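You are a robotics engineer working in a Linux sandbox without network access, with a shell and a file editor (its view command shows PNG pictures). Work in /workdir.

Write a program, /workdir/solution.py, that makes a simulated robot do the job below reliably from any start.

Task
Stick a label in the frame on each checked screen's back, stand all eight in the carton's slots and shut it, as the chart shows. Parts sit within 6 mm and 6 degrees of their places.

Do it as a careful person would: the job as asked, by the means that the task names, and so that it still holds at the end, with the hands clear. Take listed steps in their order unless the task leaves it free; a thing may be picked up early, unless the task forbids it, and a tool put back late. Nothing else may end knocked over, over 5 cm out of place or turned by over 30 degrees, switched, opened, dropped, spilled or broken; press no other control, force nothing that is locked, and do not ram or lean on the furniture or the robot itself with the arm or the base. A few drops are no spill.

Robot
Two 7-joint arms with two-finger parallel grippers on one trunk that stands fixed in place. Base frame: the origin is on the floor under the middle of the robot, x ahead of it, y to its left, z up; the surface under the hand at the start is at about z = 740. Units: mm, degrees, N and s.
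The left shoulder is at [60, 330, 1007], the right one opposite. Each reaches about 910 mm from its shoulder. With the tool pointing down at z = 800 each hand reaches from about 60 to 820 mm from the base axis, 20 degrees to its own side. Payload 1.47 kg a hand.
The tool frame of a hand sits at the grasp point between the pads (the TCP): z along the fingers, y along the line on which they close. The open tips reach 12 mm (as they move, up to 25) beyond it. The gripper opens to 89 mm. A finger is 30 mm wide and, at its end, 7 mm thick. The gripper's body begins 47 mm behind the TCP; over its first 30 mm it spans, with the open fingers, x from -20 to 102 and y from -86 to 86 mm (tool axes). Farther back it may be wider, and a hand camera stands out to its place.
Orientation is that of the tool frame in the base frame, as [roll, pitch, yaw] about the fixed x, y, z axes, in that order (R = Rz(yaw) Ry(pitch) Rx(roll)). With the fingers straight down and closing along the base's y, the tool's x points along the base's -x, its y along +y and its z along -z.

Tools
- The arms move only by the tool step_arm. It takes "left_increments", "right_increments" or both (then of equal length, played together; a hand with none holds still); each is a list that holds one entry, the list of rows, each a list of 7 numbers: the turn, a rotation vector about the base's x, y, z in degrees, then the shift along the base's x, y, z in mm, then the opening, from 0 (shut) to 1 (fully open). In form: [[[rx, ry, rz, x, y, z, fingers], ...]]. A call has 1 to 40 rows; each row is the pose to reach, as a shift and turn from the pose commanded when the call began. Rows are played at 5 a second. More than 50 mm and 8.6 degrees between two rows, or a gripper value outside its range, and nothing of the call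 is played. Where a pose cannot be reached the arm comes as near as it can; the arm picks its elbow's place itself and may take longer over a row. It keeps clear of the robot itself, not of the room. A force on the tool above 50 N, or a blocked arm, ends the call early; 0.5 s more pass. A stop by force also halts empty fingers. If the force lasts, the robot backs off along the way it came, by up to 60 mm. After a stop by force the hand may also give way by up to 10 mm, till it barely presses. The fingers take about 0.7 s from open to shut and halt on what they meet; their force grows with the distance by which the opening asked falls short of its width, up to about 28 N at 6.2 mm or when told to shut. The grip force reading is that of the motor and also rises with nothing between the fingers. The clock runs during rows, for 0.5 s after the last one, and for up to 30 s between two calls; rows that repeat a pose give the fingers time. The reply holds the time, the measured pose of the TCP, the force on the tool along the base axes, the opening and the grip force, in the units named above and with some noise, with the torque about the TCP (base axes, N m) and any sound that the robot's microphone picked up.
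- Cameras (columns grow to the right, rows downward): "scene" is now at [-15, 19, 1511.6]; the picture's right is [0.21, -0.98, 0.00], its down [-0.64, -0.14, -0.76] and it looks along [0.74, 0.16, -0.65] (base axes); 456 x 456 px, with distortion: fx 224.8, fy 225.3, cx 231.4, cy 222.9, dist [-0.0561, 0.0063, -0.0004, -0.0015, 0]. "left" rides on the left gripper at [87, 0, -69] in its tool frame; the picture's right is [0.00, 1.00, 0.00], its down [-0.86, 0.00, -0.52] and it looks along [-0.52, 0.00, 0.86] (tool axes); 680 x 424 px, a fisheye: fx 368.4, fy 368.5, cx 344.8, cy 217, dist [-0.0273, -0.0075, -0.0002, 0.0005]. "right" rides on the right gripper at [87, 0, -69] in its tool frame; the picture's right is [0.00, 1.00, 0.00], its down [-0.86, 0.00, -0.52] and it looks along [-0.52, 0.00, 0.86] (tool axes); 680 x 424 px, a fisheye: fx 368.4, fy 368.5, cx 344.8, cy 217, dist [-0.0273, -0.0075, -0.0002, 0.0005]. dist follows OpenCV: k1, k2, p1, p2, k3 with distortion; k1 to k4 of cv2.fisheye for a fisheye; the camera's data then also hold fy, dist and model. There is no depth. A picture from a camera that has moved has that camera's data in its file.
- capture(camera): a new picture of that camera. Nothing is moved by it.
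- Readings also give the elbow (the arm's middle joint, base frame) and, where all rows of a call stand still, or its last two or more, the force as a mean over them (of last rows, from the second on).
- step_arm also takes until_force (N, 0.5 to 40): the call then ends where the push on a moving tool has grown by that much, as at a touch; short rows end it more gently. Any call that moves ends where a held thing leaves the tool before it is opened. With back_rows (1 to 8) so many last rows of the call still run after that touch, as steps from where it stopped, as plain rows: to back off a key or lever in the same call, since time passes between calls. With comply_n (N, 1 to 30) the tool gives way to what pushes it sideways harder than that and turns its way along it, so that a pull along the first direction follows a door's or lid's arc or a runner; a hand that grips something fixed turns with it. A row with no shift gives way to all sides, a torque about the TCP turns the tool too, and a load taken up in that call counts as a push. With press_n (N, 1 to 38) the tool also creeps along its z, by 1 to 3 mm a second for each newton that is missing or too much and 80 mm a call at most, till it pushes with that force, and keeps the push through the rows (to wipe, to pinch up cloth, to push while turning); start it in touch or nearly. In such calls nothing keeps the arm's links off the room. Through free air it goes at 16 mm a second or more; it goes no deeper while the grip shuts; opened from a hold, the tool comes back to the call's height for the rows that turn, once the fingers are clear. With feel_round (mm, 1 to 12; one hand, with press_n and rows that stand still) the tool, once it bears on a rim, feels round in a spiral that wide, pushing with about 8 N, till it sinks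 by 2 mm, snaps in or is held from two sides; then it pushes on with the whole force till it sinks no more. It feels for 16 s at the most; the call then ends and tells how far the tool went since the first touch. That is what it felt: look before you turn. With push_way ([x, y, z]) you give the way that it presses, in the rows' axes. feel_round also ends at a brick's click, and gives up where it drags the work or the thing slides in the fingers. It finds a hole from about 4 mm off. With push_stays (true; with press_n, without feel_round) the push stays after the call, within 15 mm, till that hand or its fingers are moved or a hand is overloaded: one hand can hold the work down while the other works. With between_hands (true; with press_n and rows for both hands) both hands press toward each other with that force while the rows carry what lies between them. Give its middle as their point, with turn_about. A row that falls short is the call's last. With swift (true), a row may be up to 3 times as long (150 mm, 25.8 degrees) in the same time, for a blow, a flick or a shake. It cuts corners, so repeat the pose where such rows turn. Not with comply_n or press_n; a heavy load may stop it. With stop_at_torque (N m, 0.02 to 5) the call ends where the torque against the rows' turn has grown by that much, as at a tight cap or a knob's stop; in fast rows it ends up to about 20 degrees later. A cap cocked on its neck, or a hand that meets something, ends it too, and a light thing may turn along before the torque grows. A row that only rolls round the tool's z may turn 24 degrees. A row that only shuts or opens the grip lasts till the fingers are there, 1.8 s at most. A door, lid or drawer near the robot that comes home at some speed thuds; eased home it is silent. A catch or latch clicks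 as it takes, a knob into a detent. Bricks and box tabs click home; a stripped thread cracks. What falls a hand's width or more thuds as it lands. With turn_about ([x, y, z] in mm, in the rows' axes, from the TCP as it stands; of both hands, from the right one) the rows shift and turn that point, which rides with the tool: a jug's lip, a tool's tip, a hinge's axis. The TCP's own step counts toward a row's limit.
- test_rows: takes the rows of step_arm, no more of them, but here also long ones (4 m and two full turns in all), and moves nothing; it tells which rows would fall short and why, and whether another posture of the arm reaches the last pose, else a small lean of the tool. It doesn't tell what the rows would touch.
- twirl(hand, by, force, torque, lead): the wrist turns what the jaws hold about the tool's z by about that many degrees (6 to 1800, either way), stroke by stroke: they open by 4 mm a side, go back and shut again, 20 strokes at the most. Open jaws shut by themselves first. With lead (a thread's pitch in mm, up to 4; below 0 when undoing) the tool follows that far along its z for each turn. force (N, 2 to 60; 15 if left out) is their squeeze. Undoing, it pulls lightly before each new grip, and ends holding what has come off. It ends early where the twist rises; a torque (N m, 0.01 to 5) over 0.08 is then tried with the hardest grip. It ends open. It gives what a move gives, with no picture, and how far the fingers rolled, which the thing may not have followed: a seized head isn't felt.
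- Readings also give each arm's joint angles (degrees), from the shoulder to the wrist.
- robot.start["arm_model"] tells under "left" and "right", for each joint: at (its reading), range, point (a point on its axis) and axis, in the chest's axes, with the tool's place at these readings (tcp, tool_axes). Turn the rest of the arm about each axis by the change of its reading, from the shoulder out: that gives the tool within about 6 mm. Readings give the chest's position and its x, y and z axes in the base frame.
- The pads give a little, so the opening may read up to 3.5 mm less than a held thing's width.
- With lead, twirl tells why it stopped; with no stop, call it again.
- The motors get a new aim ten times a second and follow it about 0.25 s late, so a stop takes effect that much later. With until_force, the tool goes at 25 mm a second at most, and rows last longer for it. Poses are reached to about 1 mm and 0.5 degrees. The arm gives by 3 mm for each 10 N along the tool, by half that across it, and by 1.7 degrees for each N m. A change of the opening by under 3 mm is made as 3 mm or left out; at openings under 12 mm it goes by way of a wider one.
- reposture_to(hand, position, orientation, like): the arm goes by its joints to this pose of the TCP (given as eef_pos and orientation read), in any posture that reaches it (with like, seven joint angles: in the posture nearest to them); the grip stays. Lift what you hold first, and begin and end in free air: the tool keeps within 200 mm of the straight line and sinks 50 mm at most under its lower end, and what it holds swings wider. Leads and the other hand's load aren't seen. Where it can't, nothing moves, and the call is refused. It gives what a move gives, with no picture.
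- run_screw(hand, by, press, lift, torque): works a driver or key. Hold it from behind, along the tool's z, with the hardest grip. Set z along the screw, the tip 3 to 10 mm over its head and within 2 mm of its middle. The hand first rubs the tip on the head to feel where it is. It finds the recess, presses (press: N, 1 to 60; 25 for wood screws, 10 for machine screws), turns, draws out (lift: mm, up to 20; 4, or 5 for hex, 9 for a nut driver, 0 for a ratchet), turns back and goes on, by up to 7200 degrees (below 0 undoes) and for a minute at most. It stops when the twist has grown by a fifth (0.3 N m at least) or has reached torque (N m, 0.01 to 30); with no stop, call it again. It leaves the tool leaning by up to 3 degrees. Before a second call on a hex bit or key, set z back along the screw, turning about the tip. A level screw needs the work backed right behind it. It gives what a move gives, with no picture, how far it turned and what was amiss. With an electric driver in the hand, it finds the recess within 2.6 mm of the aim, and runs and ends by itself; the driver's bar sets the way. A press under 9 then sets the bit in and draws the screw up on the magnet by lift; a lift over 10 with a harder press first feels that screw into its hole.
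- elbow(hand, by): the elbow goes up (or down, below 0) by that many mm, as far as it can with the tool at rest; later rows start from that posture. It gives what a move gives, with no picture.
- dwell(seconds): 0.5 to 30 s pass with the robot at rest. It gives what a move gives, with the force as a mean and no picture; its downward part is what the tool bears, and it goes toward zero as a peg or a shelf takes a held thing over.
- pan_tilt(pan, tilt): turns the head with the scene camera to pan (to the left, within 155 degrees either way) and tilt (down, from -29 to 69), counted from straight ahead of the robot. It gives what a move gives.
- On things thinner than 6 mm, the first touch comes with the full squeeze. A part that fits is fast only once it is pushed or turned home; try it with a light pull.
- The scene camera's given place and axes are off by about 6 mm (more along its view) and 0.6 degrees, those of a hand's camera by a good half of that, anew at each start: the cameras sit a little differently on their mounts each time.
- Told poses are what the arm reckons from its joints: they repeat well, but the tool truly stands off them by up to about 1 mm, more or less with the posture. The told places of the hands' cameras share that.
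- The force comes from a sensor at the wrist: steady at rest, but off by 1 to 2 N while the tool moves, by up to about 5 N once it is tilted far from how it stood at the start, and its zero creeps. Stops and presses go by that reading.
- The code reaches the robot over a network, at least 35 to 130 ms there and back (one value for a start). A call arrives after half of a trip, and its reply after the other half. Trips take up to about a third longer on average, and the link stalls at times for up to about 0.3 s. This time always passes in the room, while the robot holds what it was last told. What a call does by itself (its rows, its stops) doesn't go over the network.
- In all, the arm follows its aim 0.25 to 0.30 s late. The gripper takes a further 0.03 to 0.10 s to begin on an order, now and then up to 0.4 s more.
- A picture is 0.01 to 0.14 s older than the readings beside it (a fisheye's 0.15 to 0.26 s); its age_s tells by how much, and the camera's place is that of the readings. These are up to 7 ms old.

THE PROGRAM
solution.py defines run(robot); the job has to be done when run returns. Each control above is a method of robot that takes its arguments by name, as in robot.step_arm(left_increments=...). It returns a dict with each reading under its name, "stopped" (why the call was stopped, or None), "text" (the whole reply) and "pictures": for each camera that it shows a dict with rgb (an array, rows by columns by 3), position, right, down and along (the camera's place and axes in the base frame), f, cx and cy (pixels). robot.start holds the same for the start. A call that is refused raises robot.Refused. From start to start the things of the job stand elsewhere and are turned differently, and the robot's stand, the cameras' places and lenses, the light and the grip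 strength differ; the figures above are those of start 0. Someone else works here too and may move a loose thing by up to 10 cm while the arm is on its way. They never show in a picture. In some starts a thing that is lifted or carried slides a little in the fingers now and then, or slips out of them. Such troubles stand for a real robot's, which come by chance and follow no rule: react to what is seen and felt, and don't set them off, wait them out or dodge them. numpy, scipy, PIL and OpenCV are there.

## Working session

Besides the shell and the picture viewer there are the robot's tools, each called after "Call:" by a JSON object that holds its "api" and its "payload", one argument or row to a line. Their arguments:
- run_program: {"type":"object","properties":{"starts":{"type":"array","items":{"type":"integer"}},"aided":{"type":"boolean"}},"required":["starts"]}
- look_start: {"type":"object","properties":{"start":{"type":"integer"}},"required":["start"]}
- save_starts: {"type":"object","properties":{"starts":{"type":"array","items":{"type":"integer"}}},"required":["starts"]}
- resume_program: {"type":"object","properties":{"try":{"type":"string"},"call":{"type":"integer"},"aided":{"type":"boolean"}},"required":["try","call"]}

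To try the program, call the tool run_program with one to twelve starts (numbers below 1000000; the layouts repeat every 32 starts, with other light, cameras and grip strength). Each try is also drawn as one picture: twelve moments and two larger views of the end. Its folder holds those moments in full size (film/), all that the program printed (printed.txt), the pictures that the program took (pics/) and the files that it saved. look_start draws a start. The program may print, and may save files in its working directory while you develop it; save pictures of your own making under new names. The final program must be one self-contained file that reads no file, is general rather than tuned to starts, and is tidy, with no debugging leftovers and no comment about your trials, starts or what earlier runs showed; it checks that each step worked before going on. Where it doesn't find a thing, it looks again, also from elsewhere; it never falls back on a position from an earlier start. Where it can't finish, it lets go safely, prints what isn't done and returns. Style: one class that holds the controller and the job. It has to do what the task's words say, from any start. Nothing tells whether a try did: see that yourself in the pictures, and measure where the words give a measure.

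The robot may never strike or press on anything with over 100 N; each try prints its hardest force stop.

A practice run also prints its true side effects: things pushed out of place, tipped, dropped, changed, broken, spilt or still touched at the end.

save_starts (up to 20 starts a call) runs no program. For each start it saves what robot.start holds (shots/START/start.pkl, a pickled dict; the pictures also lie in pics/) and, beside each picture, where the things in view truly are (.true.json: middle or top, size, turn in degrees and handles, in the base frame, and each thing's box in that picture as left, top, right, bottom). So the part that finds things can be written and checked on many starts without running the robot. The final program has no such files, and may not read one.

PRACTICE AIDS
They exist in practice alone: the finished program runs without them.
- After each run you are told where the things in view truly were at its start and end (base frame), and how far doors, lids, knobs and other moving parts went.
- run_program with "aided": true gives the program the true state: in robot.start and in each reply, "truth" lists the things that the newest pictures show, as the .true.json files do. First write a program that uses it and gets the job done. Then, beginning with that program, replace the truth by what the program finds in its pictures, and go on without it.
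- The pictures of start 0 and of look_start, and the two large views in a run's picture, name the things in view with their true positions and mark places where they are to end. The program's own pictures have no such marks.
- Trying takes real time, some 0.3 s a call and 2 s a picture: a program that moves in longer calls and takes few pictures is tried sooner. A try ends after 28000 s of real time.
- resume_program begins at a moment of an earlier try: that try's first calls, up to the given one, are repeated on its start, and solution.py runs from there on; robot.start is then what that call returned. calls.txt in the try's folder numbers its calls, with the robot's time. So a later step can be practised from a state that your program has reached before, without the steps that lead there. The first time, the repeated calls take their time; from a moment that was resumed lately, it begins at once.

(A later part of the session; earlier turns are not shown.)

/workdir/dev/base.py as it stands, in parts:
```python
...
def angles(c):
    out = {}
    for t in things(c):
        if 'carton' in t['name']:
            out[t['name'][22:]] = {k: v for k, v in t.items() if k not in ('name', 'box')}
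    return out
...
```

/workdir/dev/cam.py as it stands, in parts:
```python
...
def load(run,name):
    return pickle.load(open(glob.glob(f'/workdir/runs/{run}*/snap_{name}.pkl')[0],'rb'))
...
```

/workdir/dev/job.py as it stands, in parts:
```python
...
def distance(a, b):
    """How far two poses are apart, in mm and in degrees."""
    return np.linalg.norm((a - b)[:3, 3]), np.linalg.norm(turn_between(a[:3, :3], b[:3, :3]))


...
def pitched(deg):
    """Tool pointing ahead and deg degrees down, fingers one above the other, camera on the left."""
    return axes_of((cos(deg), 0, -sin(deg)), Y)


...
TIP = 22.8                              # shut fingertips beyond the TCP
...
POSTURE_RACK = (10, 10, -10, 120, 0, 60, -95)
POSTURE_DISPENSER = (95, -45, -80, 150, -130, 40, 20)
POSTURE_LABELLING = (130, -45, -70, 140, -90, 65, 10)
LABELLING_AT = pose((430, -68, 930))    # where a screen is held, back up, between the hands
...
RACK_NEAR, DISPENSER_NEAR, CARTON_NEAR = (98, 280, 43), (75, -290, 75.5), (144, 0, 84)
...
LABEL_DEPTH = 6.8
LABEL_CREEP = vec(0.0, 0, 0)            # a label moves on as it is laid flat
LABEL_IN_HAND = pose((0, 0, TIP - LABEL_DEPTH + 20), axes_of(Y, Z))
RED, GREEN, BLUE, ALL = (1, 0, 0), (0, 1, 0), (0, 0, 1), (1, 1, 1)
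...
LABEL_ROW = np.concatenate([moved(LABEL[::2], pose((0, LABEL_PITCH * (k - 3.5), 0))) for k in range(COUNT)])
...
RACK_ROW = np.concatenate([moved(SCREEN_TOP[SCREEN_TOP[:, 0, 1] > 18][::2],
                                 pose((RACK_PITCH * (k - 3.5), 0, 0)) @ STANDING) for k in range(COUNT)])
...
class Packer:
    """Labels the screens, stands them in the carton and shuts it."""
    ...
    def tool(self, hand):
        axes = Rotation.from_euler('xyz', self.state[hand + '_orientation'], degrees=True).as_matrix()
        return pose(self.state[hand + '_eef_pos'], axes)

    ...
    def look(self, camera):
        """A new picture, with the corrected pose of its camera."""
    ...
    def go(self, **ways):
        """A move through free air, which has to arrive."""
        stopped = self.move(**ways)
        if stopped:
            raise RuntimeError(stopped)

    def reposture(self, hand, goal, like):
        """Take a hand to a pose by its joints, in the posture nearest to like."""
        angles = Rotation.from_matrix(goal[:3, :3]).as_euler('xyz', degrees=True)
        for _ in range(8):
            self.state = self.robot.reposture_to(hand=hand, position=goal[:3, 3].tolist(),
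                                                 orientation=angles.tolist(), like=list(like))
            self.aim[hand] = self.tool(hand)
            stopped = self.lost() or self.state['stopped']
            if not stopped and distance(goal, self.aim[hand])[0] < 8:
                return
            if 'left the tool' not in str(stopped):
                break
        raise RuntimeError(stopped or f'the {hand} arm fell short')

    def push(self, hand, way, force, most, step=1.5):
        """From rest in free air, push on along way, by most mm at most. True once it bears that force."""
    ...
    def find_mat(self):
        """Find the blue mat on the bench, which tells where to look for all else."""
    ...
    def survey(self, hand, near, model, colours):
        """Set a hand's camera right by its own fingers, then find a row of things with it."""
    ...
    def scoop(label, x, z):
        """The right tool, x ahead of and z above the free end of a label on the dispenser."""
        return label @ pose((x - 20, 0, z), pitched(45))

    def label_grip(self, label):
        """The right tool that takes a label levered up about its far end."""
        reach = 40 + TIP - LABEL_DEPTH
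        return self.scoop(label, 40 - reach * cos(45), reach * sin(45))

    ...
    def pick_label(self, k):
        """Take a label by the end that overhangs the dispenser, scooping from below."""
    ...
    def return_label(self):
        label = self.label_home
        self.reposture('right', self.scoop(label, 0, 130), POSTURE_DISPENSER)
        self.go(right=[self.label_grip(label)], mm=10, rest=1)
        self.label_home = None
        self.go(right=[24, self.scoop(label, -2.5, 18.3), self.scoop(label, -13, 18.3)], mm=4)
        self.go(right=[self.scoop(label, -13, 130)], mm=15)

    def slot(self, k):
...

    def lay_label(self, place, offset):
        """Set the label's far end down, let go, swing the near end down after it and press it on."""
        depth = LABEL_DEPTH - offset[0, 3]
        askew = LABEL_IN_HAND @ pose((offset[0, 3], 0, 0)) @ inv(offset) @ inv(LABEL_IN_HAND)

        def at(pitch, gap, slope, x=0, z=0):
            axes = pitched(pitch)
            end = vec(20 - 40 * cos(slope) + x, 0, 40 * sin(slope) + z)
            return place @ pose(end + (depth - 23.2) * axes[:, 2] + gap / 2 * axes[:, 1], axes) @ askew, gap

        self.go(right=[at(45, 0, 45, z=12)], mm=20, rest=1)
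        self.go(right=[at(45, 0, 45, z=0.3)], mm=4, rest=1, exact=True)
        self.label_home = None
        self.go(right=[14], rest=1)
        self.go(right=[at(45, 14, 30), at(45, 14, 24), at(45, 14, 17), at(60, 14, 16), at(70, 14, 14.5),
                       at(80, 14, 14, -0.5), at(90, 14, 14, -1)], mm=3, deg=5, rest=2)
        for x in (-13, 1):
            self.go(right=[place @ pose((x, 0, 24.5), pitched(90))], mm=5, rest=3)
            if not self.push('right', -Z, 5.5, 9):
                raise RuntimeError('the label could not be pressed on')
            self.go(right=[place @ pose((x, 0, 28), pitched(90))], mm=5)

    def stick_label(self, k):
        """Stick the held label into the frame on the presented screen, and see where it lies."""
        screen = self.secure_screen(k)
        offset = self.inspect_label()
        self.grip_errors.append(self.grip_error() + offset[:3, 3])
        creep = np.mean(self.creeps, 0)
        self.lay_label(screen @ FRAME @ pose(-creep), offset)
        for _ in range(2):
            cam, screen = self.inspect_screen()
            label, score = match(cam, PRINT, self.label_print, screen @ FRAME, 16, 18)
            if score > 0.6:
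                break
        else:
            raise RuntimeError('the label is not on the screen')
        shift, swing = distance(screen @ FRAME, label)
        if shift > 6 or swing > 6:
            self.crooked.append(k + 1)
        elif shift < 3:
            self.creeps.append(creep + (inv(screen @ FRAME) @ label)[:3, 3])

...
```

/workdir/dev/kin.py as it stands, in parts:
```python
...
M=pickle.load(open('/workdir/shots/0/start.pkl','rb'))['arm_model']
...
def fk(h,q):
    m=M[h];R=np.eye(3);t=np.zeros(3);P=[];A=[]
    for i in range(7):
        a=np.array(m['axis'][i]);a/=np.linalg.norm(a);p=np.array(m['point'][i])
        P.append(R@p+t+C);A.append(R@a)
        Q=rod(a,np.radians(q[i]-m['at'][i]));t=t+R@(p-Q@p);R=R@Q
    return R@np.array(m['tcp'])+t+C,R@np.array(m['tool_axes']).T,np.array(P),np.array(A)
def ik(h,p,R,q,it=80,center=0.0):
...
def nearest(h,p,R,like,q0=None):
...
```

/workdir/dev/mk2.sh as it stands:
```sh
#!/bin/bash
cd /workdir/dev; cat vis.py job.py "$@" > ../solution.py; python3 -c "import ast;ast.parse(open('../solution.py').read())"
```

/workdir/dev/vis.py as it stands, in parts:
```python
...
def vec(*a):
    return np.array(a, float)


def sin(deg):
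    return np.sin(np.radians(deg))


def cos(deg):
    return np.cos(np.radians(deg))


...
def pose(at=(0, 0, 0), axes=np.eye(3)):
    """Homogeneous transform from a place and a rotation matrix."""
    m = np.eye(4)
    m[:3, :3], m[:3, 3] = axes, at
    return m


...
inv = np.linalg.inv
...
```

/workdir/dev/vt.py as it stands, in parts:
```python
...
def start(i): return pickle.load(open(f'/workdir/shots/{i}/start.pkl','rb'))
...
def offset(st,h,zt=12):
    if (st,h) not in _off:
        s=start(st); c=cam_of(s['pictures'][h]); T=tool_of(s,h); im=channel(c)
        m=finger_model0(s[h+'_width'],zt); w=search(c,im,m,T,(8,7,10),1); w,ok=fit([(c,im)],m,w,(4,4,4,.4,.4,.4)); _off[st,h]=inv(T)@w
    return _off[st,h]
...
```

Call:
{"api": "run_program", "payload": {
  "starts": [1,14],
  "aided": true
}}

```text
start 1: the program ran to its end; ended at 850 s after 557 calls; force stops 0; side effects: none; picture: runs/030_start1/film.png
truly, at the start (base frame, mm): checked screen middle [355.0, 430.0, 783.0], turned 0.0 degrees; stock label middle [437.0, -28.0, 815.0], turned -90.0 degrees; checked screen middle [385.0, 430.0, 783.0], turned 0.0 degrees; stock label middle [437.0, -60.0, 815.0], turned -90.0 degrees; checked screen middle [415.0, 430.0, 783.0], turned 0.0 degrees; stock label middle [437.0, -92.0, 815.0], turned -90.0 degrees; checked screen middle [445.0, 430.0, 783.0], turned 0.0 degrees; stock label middle [437.0, -124.0, 815.0], turned -90.0 degrees; checked screen middle [475.0, 430.0, 783.0], turned 0.0 degrees; stock label middle [437.0, -156.0, 815.0], turned -90.0 degrees; checked screen middle [505.0, 430.0, 783.0], turned 0.0 degrees; stock label middle [437.0, -188.0, 815.0], turned -90.0 degrees; checked screen middle [535.0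, 430.0, 783.0], turned 0.0 degrees; stock label middle [437.0, -220.0, 815.0], turned -90.0 degrees; checked screen middle [565.0, 430.0, 783.0], turned 0.0 degrees; stock label middle [437.0, -252.0, 815.0], turned -90.0 degrees
truly, at the end (base frame, mm): checked screen middle [560.0, 148.0, 781.0], turned 0.0 degrees; stock label middle [454.0, 147.0, 793.0], turned 95.0 degrees; checked screen middle [545.0, 150.0, 781.0], turned 0.0 degrees; stock label middle [468.0, 147.0, 793.0], turned 107.0 degrees; checked screen middle [530.0, 149.0, 781.0], turned 0.0 degrees; stock label middle [483.0, 147.0, 793.0], turned -72.0 degrees; checked screen middle [515.0, 150.0, 781.0], turned 0.0 degrees; stock label middle [498.0, 146.0, 793.0], turned -90.0 degrees; checked screen middle [500.0, 150.0, 781.0], turned 0.0 degrees; stock label middle [513.0, 146.0, 794.0], turned -90.0 degrees; checked screen middle [485.0, 150.0, 781.0], turned 0.0 degrees; stock label middle [528.0, 147.0, 792.0], turned -90.0 degrees; checked screen middle [470.0, 150.0, 781.0], turned 0.0 degrees; stock label middle [544.0, 145.0, 792.0], turned 90.0 degrees; checked screen middle [455.0, 151.0, 781.0], turned 0.0 degrees; slotted screen carton left dust flap middle [505.0, 216.0, 824.0], turned to 1.0 degrees (shut 0.0, open 150.0)
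truly, parts that move: slotted screen carton left dust flap turns from 0 (shut) to 150 (open) degrees: 1 at the start, 1 to 1 on the way, 1 at the end
!! t=39 k=0 stick_label/stick_label/secure_screen/inspect_screen slide [0.9 -0.1 2]
  g24 d8.6 b90:F0.3 x-16.2 z8.2 t25 far20.0 | load1:F5.7 x-18.7 z0.3 t0 far20.8 | up:F0.1 x-20.1 z4.0 t0 far21.8
  g20 d8.6 b90:F0.6 x-14.1 z9.7 t29 far21.4 | load1:F5.8 x-18.3 z0.9 t0 far22.9 | up:F-0.1 x-19.0 z5.1 t0 far23.9
!! t=233 k=2 stick_label/stick_label/secure_screen/inspect_screen slide [1.8 -1.4 3.9]
  g24 d6.0 b90:F0.3 x-17.3 z7.3 t20 far20.8 | load1:F5.5 x-19.8 z1.6 t5 far19.9 | up:F0.6 x-20.4 z6.9 t0 far20.0
!! t=275 k=2 stick_label/stick_label/inspect_screen slide [1.4 -1.4 4]
  g20 d6.3 b90:F0.6 x-16.4 z8.5 t22 far21.0 | load1:F5.4 x-19.8 z0.7 t1 far22.5 | up:F0.2 x-20.6 z4.5 t0 far22.5
  g24 d7.5 b90:F0.4 x-16.1 z7.4 t22 far20.8 | load1:F5.8 x-19.6 z0.5 t1 far23.2 | up:F0.4 x-19.9 z4.9 t0 far23.3
  g20 d6.3 b90:F0.2 x-16.4 z9.0 t23 far20.0 | load1:F5.5 x-18.8 z1.1 t1 far22.5 | up:F0.1 x-20.1 z5.5 t1 far23.5
  g24 d7.3 b90:F0.3 x-16.8 z7.9 t24 far19.9 | load1:F5.1 x-19.2 z0.1 t1 far22.6 | up:F0.0 x-20.4 z4.6 t0 far22.6
!! t=708 k=7 stick_label/stick_label/secure_screen/inspect_screen slide [1 -2.1 4]
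  g20 d7.5 b90:F0.5 x-15.5 z9.7 t26 far20.7 | load1:F5.2 x-18.5 z0.2 t1 far21.7 | up:F0.1 x-20.1 z4.6 t1 far22.7
!! t=756 k=7 stick_label/stick_label/inspect_screen slide [1 -1.9 3.9]
labels [2.2 2.6 -0.5] [3.9 2.5 -1.5] [1.1 2.3 0.5] [3.5 4.2 4.5] [4 2.8 -0.5] [3.2 3 0.5] [3 3.6 -1] [3.2 3 -1]
low {'MAT': 0.96, 'other': 0.83, 'RACK_ROW': 0.82, 'LABEL_ROW': 1.0, 'LABEL': 0.98, 'SCREEN_TOP': 0.62, 'SCREEN': 0.67, 'match': 0.91} t=850
All eight screens are labelled and packed, and the carton is shut.

start 14: the program ran to its end; ended at 481 s after 305 calls; force stops 0; side effects: lcd label is still touched; picture: runs/030_start14/film.png
truly, at the start (base frame, mm): checked screen middle [405.0, 430.0, 783.0], turned 0.0 degrees; stock label middle [487.0, -28.0, 815.0], turned -90.0 degrees; checked screen middle [435.0, 430.0, 783.0], turned 0.0 degrees; stock label middle [487.0, -60.0, 815.0], turned -90.0 degrees; checked screen middle [465.0, 430.0, 783.0], turned 0.0 degrees; stock label middle [487.0, -92.0, 815.0], turned -90.0 degrees; checked screen middle [495.0, 430.0, 783.0], turned 0.0 degrees; stock label middle [487.0, -124.0, 815.0], turned -90.0 degrees; checked screen middle [525.0, 430.0, 783.0], turned 0.0 degrees; stock label middle [487.0, -156.0, 815.0], turned -90.0 degrees; checked screen middle [555.0, 430.0, 783.0], turned 0.0 degrees; stock label middle [487.0, -188.0, 815.0], turned -90.0 degrees; checked screen middle [585.0, 430.0, 783.0], turned 0.0 degrees; stock label middle [487.0, -220.0, 815.0], turned -90.0 degrees; checked screen middle [615.0, 430.0, 783.0], turned 0.0 degrees; stock label middle [487.0, -252.0, 815.0], turned -90.0 degrees
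truly, at the end (base frame, mm): checked screen middle [610.0, 150.0, 781.0], turned -180.0 degrees; stock label middle [487.0, -28.0, 815.0], turned -90.0 degrees; checked screen middle [595.0, 150.0, 781.0], turned -180.0 degrees; stock label middle [487.0, -60.0, 815.0], turned -90.0 degrees; checked screen middle [579.0, 150.0, 781.0], turned -180.0 degrees; stock label middle [487.0, -92.0, 815.0], turned -90.0 degrees; checked screen middle [566.0, 150.0, 781.0], turned -180.0 degrees; stock label middle [473.0, -117.0, 911.0], turned -75.0 degrees; checked screen middle [525.0, 427.0, 783.0], turned 91.0 degrees; stock label middle [564.0, 150.0, 790.0], turned -89.0 degrees; checked screen middle [555.0, 430.0, 783.0], turned 0.0 degrees; checked screen middle [585.0, 430.0, 783.0], turned 0.0 degrees; checked screen middle [615.0, 430.0, 783.0], turned 0.0 degrees; slotted screen carton left dust flap middle [554.0, 253.0, 837.0], turned to 142.1 degrees (shut 0.0, open 150.0); slotted screen carton right dust flap middle [555.0, 46.0, 837.0], turned to 142.1 degrees (shut 0.0, open 150.0); slotted screen carton lid middle [666.0, 150.0, 878.0], turned to 127.6 degrees (shut 0.0, open 175.0)
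truly, parts that move: slotted screen carton left dust flap turns from 0 (shut) to 150 (open) degrees: 142.1 at the start, 142.1 to 142.1 on the way, 142.1 at the end; slotted screen carton right dust flap turns from 0 (shut) to 150 (open) degrees: 142.1 at the start, 142.1 to 142.1 on the way, 142.1 at the end; slotted screen carton lid turns from 0 (shut) to 175 (open) degrees: 127.6 at the start, 127.6 to 127.6 on the way, 127.6 at the end
!! t=19 k=0 pick_label/pick_label stopped in row 7 (right hand): the held thing left the tool; the commanded  [] w 16.5 0.3 at [[466.1, -251.8, 944.5]]
!! t=68 k=0 stick_label/stick_label/lay_label stopped in row 2 (right hand): the held thing left the tool; the commanded  [] w 2.7 24.0 at [[420.5, -58.7, 959.9]]
  g24 d6.5 b90:F0.3 x-16.8 z7.8 t21 far19.6 | load1:F4.9 x-20.2 z1.7 t4 far18.9 | up:F0.2 x-20.4 z6.5 t1 far19.9
!! t=176 k=1 stick_label/stick_label/lay_label stopped in row 2 (right hand): the held thing left the tool; the commanded  [] w 2.7 20.0 at [[417.8, -56.9, 957.6]]
  g20 d7.0 b90:F0.6 x-16.5 z9.7 t25 far19.5 | load1:F5.8 x-19.9 z0.7 t1 far18.3 | up:F0.2 x-20.5 z6.1 t0 far19.3
  g24 d6.5 b90:F0.0 x-17.4 z7.2 t20 far20.2 | load1:F5.1 x-19.5 z1.4 t6 far19.2 | up:F0.3 x-20.4 z5.9 t1 far20.3
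!! t=368 k=3 stick_label/stick_label/lay_label/push stopped in row 4 (right hand): the held thing left the tool; the commanded  [] w 2.7 20.0 at [[418.8, -59.0, 955.8]]
  g20 d6.8 b90:F0.4 x-16.9 z9.2 t24 far19.4 | load1:F5.4 x-20.0 z0.4 t1 far19.0 | up:F0.3 x-21.4 z4.9 t1 far20.0
!! t=445 k=4 pick_screen stopped in row 5 (left hand): the held thing left the tool; the commanded p [] w 0.0 0.3 at [[524.8, 388.9, 893.9]]
Stopped: it found no way there; nothing moved.
!! t=477 k=4 let_go/return_screen/lower_screen stopped in row 18 (left hand): the force on the tool changed by as much as  [] w 2.7 24.0 at [[525.2, 387.5, 841.1]]
labels [-0.2 0.7 0] [-0.7 1.5 -0.5] [0.3 -0.2 0.5] [-0.5 0.5 0.5]
low {'MAT': 1.0, 'other': 0.83, 'RACK_ROW': 0.73, 'LABEL_ROW': 0.99, 'LABEL': 0.96, 'SCREEN_TOP': 0.65, 'SCREEN': 0.77, 'match': 0.9} t=481
Not done: 4 screens have no label; 4 screens are not in their slots; the dust flaps are not folded in; the lid is not shut.
```

```bash
cd /workdir/runs; grep -n 'STATE cycle4' 030_start14/log.txt; awk '/STATE cycle4/{f=1} f' 030_start14/log.txt | cut -c1-200 | head -40; grep 'repost' 030_start14/log.txt | cut -c1-150; grep -n -i 'refus\|no way' 030_start14/calls.txt | head
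```

```text
288:STATE cycle4 t=422.6
STATE cycle4 t=422.6
t=424.6 pick_label/pick_label repost right err [0.3 0 -0.1 0.1 -0.1 0.1] [94, -32, -57, 148, -90, 47, 10]
t=426.0 pick_label/pick_label right [453.5, -125.1, 875.3] err [-1 -0.2 0.1 -0.3 0.2 -0.2] F [ 1.21 -0.09  0.17] w 24.0 q [100, -21, -68, 151, -104, 39, 27]
  fit 40 LABEL [487.3 -124.7 815.5 0 0 -0.2] share 0.96
t=428.2 pick_label/pick_label right [454.7, -125.3, 833.8] err [-0.4 0.2 0.2 0 0 -0.2] F [ 0.8 -0.6  0.8] w 24.0 q [126, -6, -95, 148, -112, 28, 44]
t=430.9 pick_label/pick_label right [468.3, -124.8, 855.3] err [0.1 0.5 0.2 0 0 -0.2] F [ 1.  -0.4  0.7] w 24.0 q [126, 7, -98, 145, -108, 15, 44]
t=432.2 pick_label/pick_label right [467.3, -125.1, 855.1] err [-0.2 -0.3 -0.3 0 0 -0.2] F [ 0.91 -0.36  0.74] w 0.3 q [126, 8, -98, 146, -108, 14, 44]
t=434.3 pick_label/pick_label right [466.8, -125.3, 944.7] err [-0.4 -1 0.2 -0.3 0.2 0.1] F [ 0.8 -0.8  0.6] w 0.3 q [166, 23, -140, 153, -55, 7, -8]
t=436.6 pick_screen repost left err [1.3 -0.5 -0.4 0.1 0 0.1] [-7, -11, -6, 123, -1, 68, -102]
t=439.1 pick_screen left [459.2, 420.0, 882.8] err [-1.4 -0.2 0.2 0.1 0 0.1] F [ 0.39  0.01 -0.29] w 15.9 q [-7, -5, -6, 137, -1, 48, -102]
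  fit 41 SCREEN_TOP [524 428.9 783 69.4 -69.6 -69.1] share 0.67
t=440.9 pick_screen left [525.0, 390.5, 855.3] err [-1.6 0.2 0.1 -0.3 -0.1 -0.3] F [ 0.1 -0.2  0.2] w 15.9 q [-4, 8, -3, 126, 1, 45, -98]
t=442.6 pick_screen left [525.1, 388.3, 829.7] err [0.6 0.1 0.7 0 -0.2 0.2] F [ 0.3 -0.1  0. ] w 15.9 q [-4, 11, -3, 128, 1, 40, -98]
t=443.8 pick_screen left [524.8, 388.9, 829.9] err [0 0.4 0.5 0 0.1 0.1] F [ 0.11 -0.24  0.13] w 2.7 q [-4, 11, -3, 128, 1, 40, -98]
!! t=445 k=4 pick_screen stopped in row 5 (left hand): the held thing left the tool; the commanded p [] w 0.0 0.3 at [[524.8, 388.9, 893.9]]
t=445.4 pick_screen left [524.8, 388.9, 893.9] err [0 0.6 36.5 0.1 0 0.2] F [ 0.2 -0.3 -0.1] w 0.0 q [-4, 4, -3, 124, 0, 51, -98]
t=446.6 pick_screen left [525.2, 388.8, 930.6] err [0.1 0 -0.2 0.1 0 0.2] F [ 0.2  0.1 -0.1] w 0.0 q [-4, 2, -3, 121, 0, 56, -98]
t=448.3 pick_screen left [458.8, 418.3, 882.7] err [0.2 0.3 0.3 -0.2 -0.2 -0.4] F [ 0.03 -0.08 -0.14] w 15.9 q [-7, -5, -6, 137, -1, 48, -101]
  fit 42 SCREEN_TOP [524 427.6 783 69.5 -69.6 -69.1] share 0.70
t=450.1 pick_screen left [525.5, 387.7, 855.0] err [-0.1 -0.3 0.4 0 0.1 -0.5] F [ 0.1 -0.1  0.1] w 15.9 q [-4, 8, -3, 127, 1, 45, -97]
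t=452.0 pick_screen left [525.1, 387.6, 830.9] err [0 0.1 -0.5 0 0.1 0] F [ 0.3 -0.1  0.1] w 15.9 q [-4, 11, -3, 128, 1, 41, -98]
t=453.2 pick_screen left [525.1, 387.6, 830.8] err [0 0.1 -0.4 -0.1 -0.4 0] F [ 0.05 -0.11  0.05] w 2.7 q [-4, 11, -3, 128, 0, 41, -97]
t=455.3 pick_screen left [525.0, 387.6, 931.4] err [0 0.2 -1 -0.1 -0.4 0] F [ 0.   0.  -0.4] w 2.7 q [-4, 2, -3, 121, 0, 57, -97]
t=455.3 present repost right err [-65.1 -30.5 97 0.2 -0.1 0.2] [167, 22, -140, 153, -54, 8, -9]
t=456.7 lift_hands right [436.8, -165.3, 999.4] err [-0.2 -0.6 0.3 0 0.1 -0.1] F [ 0.8 -0.5  0.6] w 0.3 q [175, 42, -143, 162, 5, 14, -61]
t=458.2 lift_hands left [494.6, 427.7, 999.1] err [-0.1 0.2 0.9 -0.1 0.1 0] F [ 0.2  0.  -0.5] w 2.7 q [-7, -6, -6, 118, -1, 68, -102]
t=461.8 let_go/return_label repost right err [-0.4 0 -0.1 0.1 0.2 0.1] [91, -30, -55, 148, -90, 45, 10]
t=464.7 let_go/return_label right [467.7, -124.7, 855.0] err [0.2 -0.1 0 0 0 0] F [ 1.3 -0.4  1. ] w 0.3 q [103, -5, -73, 147, -107, 25, 38]
t=467.6 let_go/return_label right [454.3, -124.7, 833.0] err [0.2 -0.6 0.5 0 0 0] F [ 1.3 -0.4  1. ] w 24.0 q [106, 4, -75, 147, -113, 20, 50]
t=469.8 let_go/return_label right [454.4, -124.9, 945.7] err [0 0.2 -0.1 0 0 0] F [ 1.1 -0.2  0.8] w 24.0 q [90, -33, -53, 150, -90, 48, 10]
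t=470.9 let_go/return_screen left [525.5, 387.6, 950.8] err [0 -0.4 0 0 0 0] F [ 0.3 -0.4 -0.4] w 2.7 q [-4, 1, -3, 119, 0, 60, -97]
t=472.0 let_go/return_screen/lower_screen left [524.8, 387.8, 919.9] err [-0.2 0.3 0.9 -0.1 0 0] F [ 0.  -0.3 -0.5] w 2.7 q [-4, 2, -3, 122, 0, 55, -97]
t=472.8 let_go/return_screen/lower_screen left [525.9, 387.9, 919.1] err [-0.3 -0.8 -0.3 0 0 0] F [ 0.3 -0.2 -0.6] w 2.7 q [-4, 3, -3, 122, 0, 55, -97]
!! t=477 k=4 let_go/return_screen/lower_screen stopped in row 18 (left hand): the force on the tool changed by as much as  [] w 2.7 24.0 at [[525.2, 387.5, 841.1]]
t=477.1 let_go/return_screen/lower_screen left [525.2, 387.5, 841.1] err [0.1 -0.1 -9.3 -0.1 0 0] F [ 0.2 -0.3 -0.7] w 2.7 q [-4, 10, -3, 127, 0, 42, -97]
t=478.4 let_go/return_screen/lower_screen left [525.4, 387.5, 841.4] err [0 -0.2 -0.3 0 0 0] F [ 0.19 -0.14 -0.09] w 8.1 q [-4, 10, -3, 127, 0, 42, -97]
t=479.7 let_go/return_screen/lower_screen left [525.2, 387.2, 886.5] err [0.3 0 -0.4 0.1 0 0] F [-0.1  0.   0. ] w 8.1 q [-4, 5, -3, 125, 0, 50, -97]
t=480.7 let_go/return_screen left [524.9, 387.4, 946.0] err [0.1 0.3 0.1 0.1 0 0] F [ 0.  -0.2 -0.2] w 8.1 q [-4, 1, -2, 120, 0, 59, -97]
t=9.2 pick_label/pick_label repost right err [0.5 -0.7 0 0 0 -0.2] [60, -42, -51, 159, -95, 33, -7]
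t=26.1 pick_screen repost left err [0.4 -0.2 0.2 0.2 0 -0.1] [-11, -11, -2, 123, 0, 68, -103]
t=36.9 present repost right err [0.2 -0.3 -0.3 0.1 0.1 0.1] [112, -42, -48, 140, -78, 72, 6]
t=114.8 pick_label/pick_label repost right err [0.3 0 -0.7 -0.1 0 0] [78, -51, -58, 157, -98, 50, -4]
t=127.1 pick_screen repost left err [0.9 -0.5 -0.1 0.2 -0.2 0.1] [-13, -11, 0, 123, 0, 68, -103]
t=139.2 present repost right err [-1 -0.3 0.1 -0.1 -0.4 -0.1] [111, -42, -48, 140, -78, 72, 6]
t=221.1 pick_label/pick_label repost right err [-0.4 0.3 -0.2 0.3 0.1 0] [84, -46, -57, 155, -96, 50, 1]
t=233.5 pick_screen repost left err [0.8 -1.2 -0.1 0.1 0 -0.2] [-12, -10, -2, 123, 0, 68, -103]
t=244.6 present repost right err [0.2 0 -0.8 -0.1 -0.1 -0.1] [112, -42, -48, 140, -78, 72, 6]
t=319.6 pick_label/pick_label repost right err [-0.1 0.9 0 -0.1 0.1 0] [89, -40, -57, 152, -94, 49, 6]
t=331.9 pick_screen repost left err [0.8 -0.6 -0.1 0 -0.2 -0.1] [-10, -10, -3, 123, -1, 68, -102]
t=342.7 present repost right err [0.1 -0.1 -0.2 0 0.1 -0.2] [112, -42, -48, 140, -78, 72, 6]
t=424.6 pick_label/pick_label repost right err [0.3 0 -0.1 0.1 -0.1 0.1] [94, -32, -57, 148, -90, 47, 10]
t=436.6 pick_screen repost left err [1.3 -0.5 -0.4 0.1 0 0.1] [-7, -11, -6, 123, -1, 68, -102]
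t=455.3 present repost right err [-65.1 -30.5 97 0.2 -0.1 0.2] [167, 22, -140, 153, -54, 8, -9]
t=461.8 let_go/return_label repost right err [-0.4 0 -0.1 0.1 0.2 0.1] [91, -30, -55, 148, -90, 45, 10]
```

```bash
cd /workdir/dev; cat kin.py | head -70; python3 - <<'E'
import pickle
s=pickle.load(open('/workdir/shots/0/start.pkl','rb'))
for j in s['arm_model']['right']['joints'] if 'joints' in s['arm_model']['right'] else []: print(j)
print(list(s['arm_model']['right']))
E
cd ../runs; for r in 028_start5 029_start12 030_start1 030_start14 024_start13; do echo $r; grep 'pick_label' $r/log.txt | grep -v '^!!' | sed -e 's/.*repost right.*\] \[/\n[/' -e 's/.*right \(\[[^]]*\]\).* q /\1/' | awk 'NF==0{n=0;next} {n++} n==1||n==4{printf "%s ",$0} n==6{print}' | tr -d ' ' | sed 's/\]\[/] [/g'; done
```

```text
import numpy as np, pickle
from scipy.spatial.transform import Rotation as Rot
M=pickle.load(open('/workdir/shots/0/start.pkl','rb'))['arm_model']
C=np.array([0,0,1007.])
def rod(a,t):
    K=np.array([[0,-a[2],a[1]],[a[2],0,-a[0]],[-a[1],a[0],0]]);return np.eye(3)+np.sin(t)*K+(1-np.cos(t))*K@K
def fk(h,q):
    m=M[h];R=np.eye(3);t=np.zeros(3);P=[];A=[]
    for i in range(7):
        a=np.array(m['axis'][i]);a/=np.linalg.norm(a);p=np.array(m['point'][i])
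        P.append(R@p+t+C);A.append(R@a)
        Q=rod(a,np.radians(q[i]-m['at'][i]));t=t+R@(p-Q@p);R=R@Q
    return R@np.array(m['tcp'])+t+C,R@np.array(m['tool_axes']).T,np.array(P),np.array(A)
def ik(h,p,R,q,it=80,center=0.0):
    q=np.array(q,float);rg=np.array(M[h]['range'])
    for _ in range(it):
        x,Q,P,A=fk(h,q)
        e=np.r_[p-x,200*Rot.from_matrix(R@Q.T).as_rotvec()]
        if np.linalg.norm(e)<.05: break
        J=np.r_[np.cross(A,x-P).T,200*A.T]
        dq=J.T@np.linalg.solve(J@J.T+25*np.eye(6),e)
        dq*=min(1,.3/np.abs(dq).max())
        q=np.clip(q+np.degrees(dq),rg[:,0],rg[:,1])
    return q,np.linalg.norm(e)
if __name__=='__main__':
    np.set_printoptions(precision=1,suppress=True)
    for h in M:
        x,R,P,A=fk(h,np.zeros(7));print(h,x,R,P,A,sep='\n')
    print(fk('right',[11.4, 4.0, 17.4, 146.4, -125.1, 27.9, -33.1])[:3])
def ik7(h,p,R,q,it=60):
    q=np.array(q,float)
    for _ in range(it):
        x,Q,P,A=fk(h,q)
        e=np.r_[p-x,200*Rot.from_matrix(R@Q.T).as_rotvec()]
        if np.linalg.norm(e)<.05: break
        J=np.r_[np.cross(A,x-P).T,200*A.T][:,:6]
        dq=J.T@np.linalg.solve(J@J.T+25*np.eye(6),e)
        dq*=min(1,.3/np.abs(dq).max())
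        q[:6]+=np.degrees(dq)
    return q,np.linalg.norm(e)
def nearest(h,p,R,like,q0=None):
    like=np.array(like,float);q=np.array(like if q0 is None else q0,float);rg=np.array(M[h]['range'])
    for k in range(200):
        x,Q,P,A=fk(h,q)
        e=np.r_[p-x,200*Rot.from_matrix(R@Q.T).as_rotvec()]
        J=np.r_[np.cross(A,x-P).T,200*A.T]
        Ji=J.T@np.linalg.inv(J@J.T+4*np.eye(6))
        dq=Ji@e+(np.eye(7)-np.linalg.pinv(J)@J)@np.radians(like-q)*.3
        dq*=min(1,.2/np.abs(dq).max())
        q=np.clip(q+np.degrees(dq),rg[:,0],rg[:,1])
        if np.abs(dq).max()<1e-4: break
    return q,np.linalg.norm(e)
def track(h,q,p,R,n=12):
    x,Q,_,_=fk(h,q);rv=Rot.from_matrix(R@Q.T).as_rotvec()
    for i in range(1,n+1):
        q,e=ik(h,x+(p-x)*i/n,Rot.from_rotvec(rv*i/n).as_matrix()@Q,q)
    return q,e
['at', 'range', 'point', 'axis', 'slides', 'tcp', 'tool_axes']
028_start5
[87,-31,-77,140,-98,29,-6] [570.3,-253.6,853.9] [108,-37,-101,138,-121,33,11] [568.1,-253.6,946.7] [86,-29,-78,139,-96,26,-7]
[98,-47,-78,140,-103,48,-6] [570.9,-218.6,851.4] [111,-50,-97,139,-122,47,7] [566.6,-219.3,945.2] [99,-46,-78,139,-102,47,-6]
[104,-42,-79,138,-101,46,-2] [571.5,-187.0,850.4] [118,-45,-99,137,-120,47,12] [566.1,-187.4,945.9] [104,-40,-80,137,-100,45,-2]
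[110,-36,-82,135,-98,45,1] [573.0,-156.6,850.0] [127,-41,-102,134,-117,47,16] [566.8,-156.5,945.6] [110,-35,-82,135,-98,45,2]
[117,-30,-86,132,-95,43,4] [574.2,-124.4,849.0] [136,-38,-107,131,-114,46,18] [567.0,-124.2,945.6] [118,-29,-86,132,-94,43,4]
[126,-28,-91,129,-92,44,6] [574.3,-91.0,848.6] [143,-38,-110,128,-111,48,20] [567.1,-91.3,945.5] [127,-27,-92,129,-92,44,6]
[136,-27,-96,126,-91,46,7] [574.4,-59.4,847.8] [151,-39,-113,124,-108,50,20] [566.1,-59.2,946.0] [137,-27,-97,125,-90,46,7]
[146,-28,-102,121,-90,49,8] [575.0,-27.7,847.9] [158,-40,-116,121,-107,52,21] [567.4,-28.7,946.0] [146,-28,-102,121,-90,49,8]
029_start12
[34,-54,-41,171,-85,27,-26] [417.0,-301.5,855.1] [52,-39,-65,168,-130,25,13] [415.9,-302.0,945.1] [32,-52,-40,171,-84,23,-27]
[61,-69,-52,170,-94,54,-17] [416.8,-270.3,854.4] [68,-59,-75,171,-124,48,1] [416.4,-270.5,945.2] [60,-68,-52,170,-94,52,-17]
[67,-62,-49,168,-93,53,-9] [417.6,-239.2,855.6] [76,-50,-69,169,-120,48,11] [416.8,-239.8,945.3] [66,-61,-49,168,-93,52,-9]
[73,-55,-47,165,-92,54,-1] [416.9,-208.0,855.1] [82,-41,-66,166,-116,46,21] [416.2,-208.0,945.5] [72,-55,-46,165,-92,52,-2]
[78,-48,-45,162,-90,52,4] [417.6,-175.3,854.4] [87,-30,-61,162,-112,42,28] [418.0,-175.3,906.8] [79,-41,-51,163,-99,47,13]
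[84,-41,-44,158,-88,53,10] [417.5,-144.4,855.0] [91,-22,-59,159,-107,40,33] [416.8,-143.9,945.6] [83,-41,-44,158,-87,52,9]
[89,-34,-44,154,-85,52,13] [418.0,-111.3,854.7] [93,-14,-56,154,-102,36,36] [417.8,-111.5,944.9] [89,-34,-45,154,-85,51,13]
[95,-28,-46,150,-83,51,16] [417.0,-79.8,854.5] [96,-7,-54,150,-98,33,38] [416.7,-80.3,945.4] [95,-29,-46,150,-84,50,16]
030_start1
[49,-51,-40,168,-88,35,-12] [418.4,-250.6,854.9] [61,-33,-56,166,-122,30,23] [418.4,-250.1,945.3] [48,-50,-38,168,-87,34,-11]
[71,-58,-48,166,-92,53,-5] [418.9,-218.2,854.6] [80,-44,-67,167,-118,47,18] [417.9,-218.3,945.8] [70,-57,-47,166,-92,53,-4]
[76,-51,-46,163,-91,53,2] [417.5,-188.4,855.0] [86,-35,-63,164,-113,45,25] [416.7,-187.9,945.6] [75,-50,-45,163,-90,52,2]
[82,-44,-45,159,-89,52,7] [417.6,-156.0,854.9] [90,-26,-60,160,-110,40,31] [416.6,-157.1,945.2] [80,-43,-44,160,-88,51,7]
[87,-37,-45,155,-87,52,12] [417.1,-123.8,854.9] [94,-17,-57,156,-104,38,35] [416.8,-123.7,945.8] [86,-36,-44,156,-86,51,12]
[93,-30,-46,151,-85,51,15] [417.5,-92.3,855.1] [96,-10,-55,152,-98,35,36] [416.1,-93.1,946.0] [93,-31,-46,151,-84,52,14]
[100,-25,-49,147,-82,50,17] [417.5,-59.8,855.3] [99,-3,-54,147,-92,32,36] [416.7,-60.7,945.8] [99,-25,-48,147,-81,50,17]
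[108,-19,-54,142,-79,50,18] [417.4,-28.7,855.3] [109,4,-61,143,-86,29,36] [417.2,-29.2,946.1] [108,-20,-54,142,-80,51,19]
030_start14
[60,-42,-51,159,-95,33,-7] [466.8,-252.1,854.2] [77,-28,-72,157,-125,29,24] [466.1,-251.8,944.5] [58,-40,-50,159,-94,32,-7]
[78,-51,-58,157,-98,50,-4] [467.7,-220.6,854.6] [91,-43,-79,158,-120,46,16] [467.9,-220.6,945.8] [78,-50,-58,157,-97,50,-4]
[84,-46,-57,155,-96,50,1] [466.8,-188.4,855.6] [97,-34,-78,155,-117,44,23] [466.5,-189.1,946.1] [82,-44,-56,155,-96,48,2]
[89,-40,-57,152,-94,49,6] [466.6,-156.9,854.9] [104,-25,-78,152,-112,40,29] [467.2,-157.2,945.4] [88,-38,-56,152,-93,48,6]
[94,-32,-57,148,-90,47,10] [468.3,-124.8,855.3] [126,7,-98,145,-108,15,44] [466.8,-125.3,944.7] [166,23,-140,153,-55,7,-8]
024_start13
```

```bash
cd /workdir/dev; cat > k7.py <<'E'
from vt import *
import kin
print(kin.M['right']['range']); print(kin.M['left']['range'])
def fam(T,q0):
    # walk the null space both ways
    q,e=kin.nearest('right',T[:3,3],T[:3,:3],q0); rg=np.array(kin.M['right']['range']); out=[]
    for sgn in (1,-1):
        p=q.copy(); prev=None; L=[]
        for i in range(400):
            x,Q,P,A=kin.fk('right',p); J=np.r_[np.cross(A,x-P).T,200*A.T]
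            n=np.linalg.svd(J)[2][-1]
            n=n*(np.sign(n@prev) if prev is not None else sgn*np.sign(n[1])); prev=n
            p2,e=kin.ik('right',T[:3,3],T[:3,:3],p+2*n)
            if e>.5 or np.any(p2<=rg[:,0]+.1) or np.any(p2>=rg[:,1]-.1): break
            p=p2
            if i%14==13: L.append((np.round(p).astype(int).tolist(),np.round(kin.fk('right',p)[2][3]).astype(int).tolist()))
        out=L[::-1]+[('*',np.round(q).astype(int).tolist())] if sgn==1 else out+L
    return out
for lab in ((487,-124),(437,-302),(587,-28)):
    T=Packer.scoop(pose((*lab,815.5)),-5,25); print(lab)
    for f in fam(T,POSTURE_DISPENSER)[:14]: print('  ',f)
E
python3 k7.py
```

```text
[[-175.0, 175.0], [-116.0, 118.0], [-175.0, 175.0], [-3.0, 181.0], [-175.0, 175.0], [-95.0, 178.0], [-175.0, 175.0]]
[[-175.0, 175.0], [-116.0, 118.0], [-175.0, 175.0], [-3.0, 181.0], [-175.0, 175.0], [-95.0, 178.0], [-175.0, 175.0]]
(487, -124)
   ([170, -1, -140, 147, -111, 23, 44], [110, -305, 1299])
   ([150, -1, -120, 147, -111, 23, 44], [111, -307, 1299])
   ([130, -3, -100, 147, -111, 25, 43], [115, -315, 1299])
   ([121, -18, -89, 149, -111, 38, 36], [151, -380, 1286])
   ('*', [121, -38, -88, 151, -114, 55, 28])
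   ([122, -58, -87, 152, -120, 72, 20], [234, -514, 1164])
   ([122, -78, -87, 154, -127, 88, 11], [257, -545, 1070])
   ([122, -98, -88, 156, -137, 101, 0], [260, -547, 970])
(437, -302)
   ([0, -16, 4, 161, -168, 10, 82], [30, -326, 1303])
   ([15, -17, -14, 161, -161, 11, 69], [30, -351, 1302])
   ([29, -19, -32, 163, -153, 13, 56], [27, -380, 1299])
   ([42, -24, -49, 165, -145, 17, 41], [22, -418, 1289])
   ([52, -33, -64, 167, -137, 23, 24], [12, -470, 1265])
   ('*', [59, -47, -75, 170, -132, 34, 7])
   ([61, -64, -84, 173, -131, 47, -7], [-21, -584, 1139])
   ([61, -83, -92, 175, -133, 61, -20], [-37, -609, 1043])
   ([57, -100, -102, 177, -139, 73, -33], [-51, -599, 944])
   ([51, -116, -115, 179, -148, 84, -46], [-63, -558, 861])
(587, -28)
   ([170, -29, -131, 122, -103, 41, 26], [237, -320, 1246])
   ([157, -40, -114, 123, -109, 53, 22], [269, -366, 1216])
   ('*', [150, -57, -102, 124, -116, 68, 17])
   ([147, -75, -94, 126, -125, 83, 9], [326, -443, 1079])
   ([146, -94, -87, 128, -137, 96, 0], [332, -450, 990])
   ([147, -112, -82, 130, -150, 106, -12], [319, -434, 904])
```

```bash
cd /workdir/dev; python3 - <<'E'
s=open('job.py').read()
def rep(a,b):
    global s
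    assert s.count(a)==1,(a,s.count(a)); s=s.replace(a,b)
rep("POSTURE_DISPENSER = (95, -45, -80, 150, -130, 40, 20)","POSTURE_DISPENSER = (95, -65, -70, 150, -110, 60, 0)")
open('job.py','w').write(s)
E
cat > x8.py <<'E'
class Exp(Dev):
    def do_job(self):
        self.go(right=[24])
        for x in (437, 487, 537, 587):
            out = []
            for y in (-452, -400, -350, -300, -250, -200, -160, -125, -90, -60, -28):
                near = pose((x, y, 815.5 + 25 * (x == 587)))
                try:
                    self.reposture('right', self.scoop(near, 0, 130), POSTURE_DISPENSER); a = self.q('right')
                    self.go(right=[(self.scoop(near, -13, 60), 24)], rest=2, exact=True)
                    self.go(right=[self.scoop(near, -13, 50), self.scoop(near, -13, 18.3)], mm=10, rest=1)
                    self.go(right=[self.scoop(near, -2.5, 18.3), self.label_grip(near)], mm=4, rest=1, exact=True); b = self.q('right')
                    e = distance(self.tool('right'), self.aim['right'])
                    self.go(right=[self.scoop(near, 0, 130)], mm=15); c = self.q('right')
                    self.reposture('right', LABELLING_AT @ pose((-10, 8, 105), pitched(45)), POSTURE_LABELLING); d = self.q('right')
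                    out.append(f'{y}: {a[0]},{a[1]}>{b[0]},{b[1]},{b[3]},{b[5]}>{c[1]}>{d[0]},{d[1]} e{e[0]:.1f}')
                except Exception as t:
                    out.append(f'{y}: FAIL {t} {self.q("right")}')
            print(x, ' | '.join(out))
def run(robot):
    Exp(robot).do_job()
E
./mk2.sh dbg.py x8.py
```

```text
(no output)
```

Call:
{"api": "run_program", "payload": {
  "starts": [5],
  "aided": true
}}

```text
start 5: the program ran to its end; ended at 524 s after 265 calls; force stops 0; side effects: none; picture: runs/031_start5/film.png
truly, at the start (base frame, mm): checked screen middle [505.0, 430.0, 783.0], turned 0.0 degrees; stock label middle [587.0, -28.0, 815.0], turned -90.0 degrees; checked screen middle [535.0, 430.0, 783.0], turned 0.0 degrees; stock label middle [587.0, -60.0, 815.0], turned -90.0 degrees; checked screen middle [565.0, 430.0, 783.0], turned 0.0 degrees; stock label middle [587.0, -92.0, 815.0], turned -90.0 degrees; checked screen middle [595.0, 430.0, 783.0], turned 0.0 degrees; stock label middle [587.0, -124.0, 815.0], turned -90.0 degrees; checked screen middle [625.0, 430.0, 783.0], turned 0.0 degrees; stock label middle [587.0, -156.0, 815.0], turned -90.0 degrees; checked screen middle [655.0, 430.0, 783.0], turned 0.0 degrees; stock label middle [587.0, -188.0, 815.0], turned -90.0 degrees; checked screen middle [685.0, 430.0, 783.0], turned 0.0 degrees; stock label middle [587.0, -220.0, 815.0], turned -90.0 degrees; checked screen middle [715.0, 430.0, 783.0], turned 0.0 degrees; stock label middle [587.0, -252.0, 815.0], turned -90.0 degrees
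truly, at the end (base frame, mm): checked screen middle [505.0, 430.0, 783.0], turned 0.0 degrees; stock label middle [587.0, -28.0, 815.0], turned -90.0 degrees; checked screen middle [535.0, 430.0, 783.0], turned 0.0 degrees; stock label middle [587.0, -60.0, 815.0], turned -90.0 degrees; checked screen middle [565.0, 430.0, 783.0], turned 0.0 degrees; stock label middle [587.0, -92.0, 815.0], turned -90.0 degrees; checked screen middle [595.0, 430.0, 783.0], turned 0.0 degrees; stock label middle [587.0, -124.0, 815.0], turned -90.0 degrees; checked screen middle [625.0, 430.0, 783.0], turned 0.0 degrees; stock label middle [587.0, -156.0, 815.0], turned -90.0 degrees; checked screen middle [655.0, 430.0, 783.0], turned 0.0 degrees; stock label middle [587.0, -188.0, 815.0], turned -90.0 degrees; checked screen middle [685.0, 430.0, 783.0], turned 0.0 degrees; stock label middle [587.0, -220.0, 815.0], turned -90.0 degrees; checked screen middle [715.0, 430.0, 783.0], turned 0.0 degrees; stock label middle [587.0, -252.0, 815.0], turned -90.0 degrees
437 -452: 33,-82>36,-82,165,41>-83>112,-42 e0.7 | -400: 37,-81>41,-78,170,42>-81>112,-42 e0.7 | -350: 53,-95>48,-91,174,59>-97>113,-42 e0.5 | -300: 62,-87>62,-81,174,61>-86>112,-42 e0.6 | -250: 73,-74>76,-67,171,59>-74>111,-42 e0.5 | -200: 83,-62>90,-52,167,58>-62>112,-42 e1.0 | -160: 93,-56>102,-45,162,58>-55>112,-42 e0.6 | -125: 103,-51>112,-40,158,59>-50>112,-41 e0.8 | -90: 112,-46>123,-36,153,59>-45>112,-42 e0.8 | -60: 120,-42>133,-33,149,60>-41>112,-42 e0.6 | -28: 129,-37>145,-32,144,61>-36>112,-42 e0.5
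487 -452: 47,-75>51,-79,156,40>-76>112,-42 e0.6 | -400: 51,-73>57,-75,160,42>-74>112,-42 e0.3 | -350: 64,-85>64,-85,164,58>-86>114,-43 e0.4 | -300: 72,-78>75,-76,164,59>-77>112,-42 e0.7 | -250: 79,-66>86,-62,162,56>-66>112,-42 e1.0 | -200: 90,-58>98,-53,158,56>-58>112,-41 e0.7 | -160: 99,-54>109,-48,154,59>-52>112,-42 e0.6 | -125: 108,-50>119,-45,150,61>-49>112,-42 e0.4 | -90: 117,-46>129,-43,146,62>-45>112,-42 e0.5 | -60: 125,-43>138,-41,142,63>-42>112,-42 e0.5 | -28: 134,-40>146,-41,138,64>-39>112,-42 e0.8
537 -452: 59,-72>63,-76,148,40>-72>111,-42 e0.7 | -400: 64,-70>69,-73,150,43>-70>112,-42 e0.5 | -350: 70,-68>76,-69,152,47>-67>111,-42 e1.1 | -300: 78,-64>85,-64,153,50>-64>111,-42 e0.3 | -250: 87,-60>95,-59,152,53>-60>112,-41 e0.5 | -200: 97,-56>106,-55,149,56>-55>112,-42 e0.5 | -160: 106,-53>115,-52,146,59>-51>112,-42 e0.5 | -125: 114,-50>124,-50,143,60>-49>112,-42 e1.0 | -90: 123,-47>132,-48,139,62>-46>112,-42 e0.9 | -60: 130,-45>140,-47,135,63>-44>112,-42 e0.4 | -28: 139,-44>148,-47,131,65>-43>112,-42 e0.4
587 -452: 70,-70>73,-74,139,41>-69>112,-42 e0.6 | -400: 74,-68>78,-71,141,44>-67>112,-42 e0.6 | -350: 80,-65>84,-68,143,47>-64>112,-42 e0.4 | -300: 86,-62>92,-63,143,50>-61>112,-42 e0.8 | -250: 94,-56>100,-58,142,51>-56>112,-41 e1.2 | -200: 103,-55>110,-56,140,55>-53>111,-41 e0.1 | -160: 111,-52>118,-54,137,57>-51>112,-42 e0.3 | -125: 119,-50>126,-51,134,59>-49>112,-42 e0.6 | -90: 127,-48>134,-50,131,60>-47>112,-42 e0.8 | -60: 133,-27>146,-35,126,49>-27>112,-42 e0.3 | -28: 141,-46>148,-50,123,64>-45>112,-42 e0.3
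```

```bash
cd /workdir/dev; python3 - <<'E'
s=open('job.py').read()
def rep(a,b):
    global s
    assert s.count(a)==1,(a,s.count(a)); s=s.replace(a,b)
rep('''            self.state = self.robot.reposture_to(hand=hand, position=goal[:3, 3].tolist(),
                                                 orientation=angles.tolist(), like=list(like))
''','''            try:
                self.state = self.robot.reposture_to(hand=hand, position=goal[:3, 3].tolist(),
                                                     orientation=angles.tolist(), like=list(like))
            except self.robot.Refused:
                stopped = f'the {hand} arm finds no way'
                self.go(**{hand: [pose((goal - self.aim[hand])[:3, 3] / 2 + 30 * Z) @ self.aim[hand]]})
                continue
''')
a=s.index("    def lay_label("); b=s.index("    def stick_label(")
s=s[:a]+'''    def lay_label(self, place, offset):
        """Set the label's far end down, open, swing the near end down after it and press it on.

        The glue keeps the near end on the lower finger, till the upper finger pushes it off.
        """
        depth = LABEL_DEPTH - offset[0, 3]
        askew = LABEL_IN_HAND @ pose((offset[0, 3], 0, 0)) @ inv(offset) @ inv(LABEL_IN_HAND)

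        def at(pitch, gap, slope, z=0):
            axes = pitched(pitch)
            near_end = vec(20 - 40 * cos(slope), 0, 40 * sin(slope) + z)
            return place @ pose(near_end + (depth - TIP - 0.4) * axes[:, 2] + gap / 2 * axes[:, 1], axes) @ askew, gap

        def press(way):
            if not self.push('right', place[:3, :3] @ way, 5.5, 14):
                raise RuntimeError('the label could not be pressed on')
            self.go(right=[pose(7 * Z) @ self.aim['right']], mm=4)

        self.go(right=[at(45, 0, 45, z=12)], mm=20, rest=1)
        self.go(right=[at(45, 0, 45, z=0.3)], mm=4, rest=1, exact=True)
        self.label_home = None
        self.go(right=[24], rest=1)
        slope = np.degrees(np.arctan2(depth, 24)) + 5
        self.go(right=[at(45, 24, max(slope, 31)), at(60, 24, slope + 3), at(75, 24, slope), at(90, 24, slope)],
                mm=3, deg=5, rest=3)
        press(vec(-0.4, 0, -0.92))
        for x in (-15.5, 0):
            self.go(right=[(place @ pose((x, -offset[1, 3], TIP + 4), pitched(90)), 14)], mm=5, rest=3)
            press(-Z)

'''+s[b:]
rep('''        label = self.label_home
        self.reposture('right', self.scoop(label, 0, 130), POSTURE_DISPENSER)
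        self.go(right=[self.label_grip(label)], mm=10, rest=1)
        self.label_home = None
        self.go(right=[24, self.scoop(label, -2.5, 18.3), self.scoop(label, -13, 18.3)], mm=4)
        self.go(right=[self.scoop(label, -13, 130)], mm=15)
''','''        """Lay the held label on the dispenser again."""
        self.reposture('right', self.scoop(self.label_home, 0, 130), POSTURE_DISPENSER)
        self.lay_label(self.label_home, np.eye(4))
        self.go(right=[pose(100 * Z) @ self.aim['right']], mm=15)
''')
rep("LABEL_CREEP = vec(0.0, 0, 0)  ","LABEL_CREEP = vec(1, 1, 0)    ")
rep('''        creep = np.mean(self.creeps, 0)
''','''        creep = np.median(self.creeps, 0)
''')
rep('''        elif shift < 3:
''','''        else:
''')
open('job.py','w').write(s)
E
cat > x8.py <<'E'
class Exp(Dev):
    def do_job(self):
        self.find_mat()
        self.rack = self.survey('left', RACK_NEAR, RACK_ROW, ALL)
        self.carton = self.mat @ pose(CARTON_NEAR)
        self.dispenser = self.survey('right', DISPENSER_NEAR, LABEL_ROW, BLUE)
        self.go(left=[16], right=[24])
        for k in (0, 0, 4, 4, 7):
            self.pick_label(k)
            home = self.label_home
            self.return_label()
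            self.look('right'); print(k, self.near('label', home))
def run(robot):
    Exp(robot).do_job()
E
./mk2.sh dbg.py x8.py
```

```text
(no output)
```

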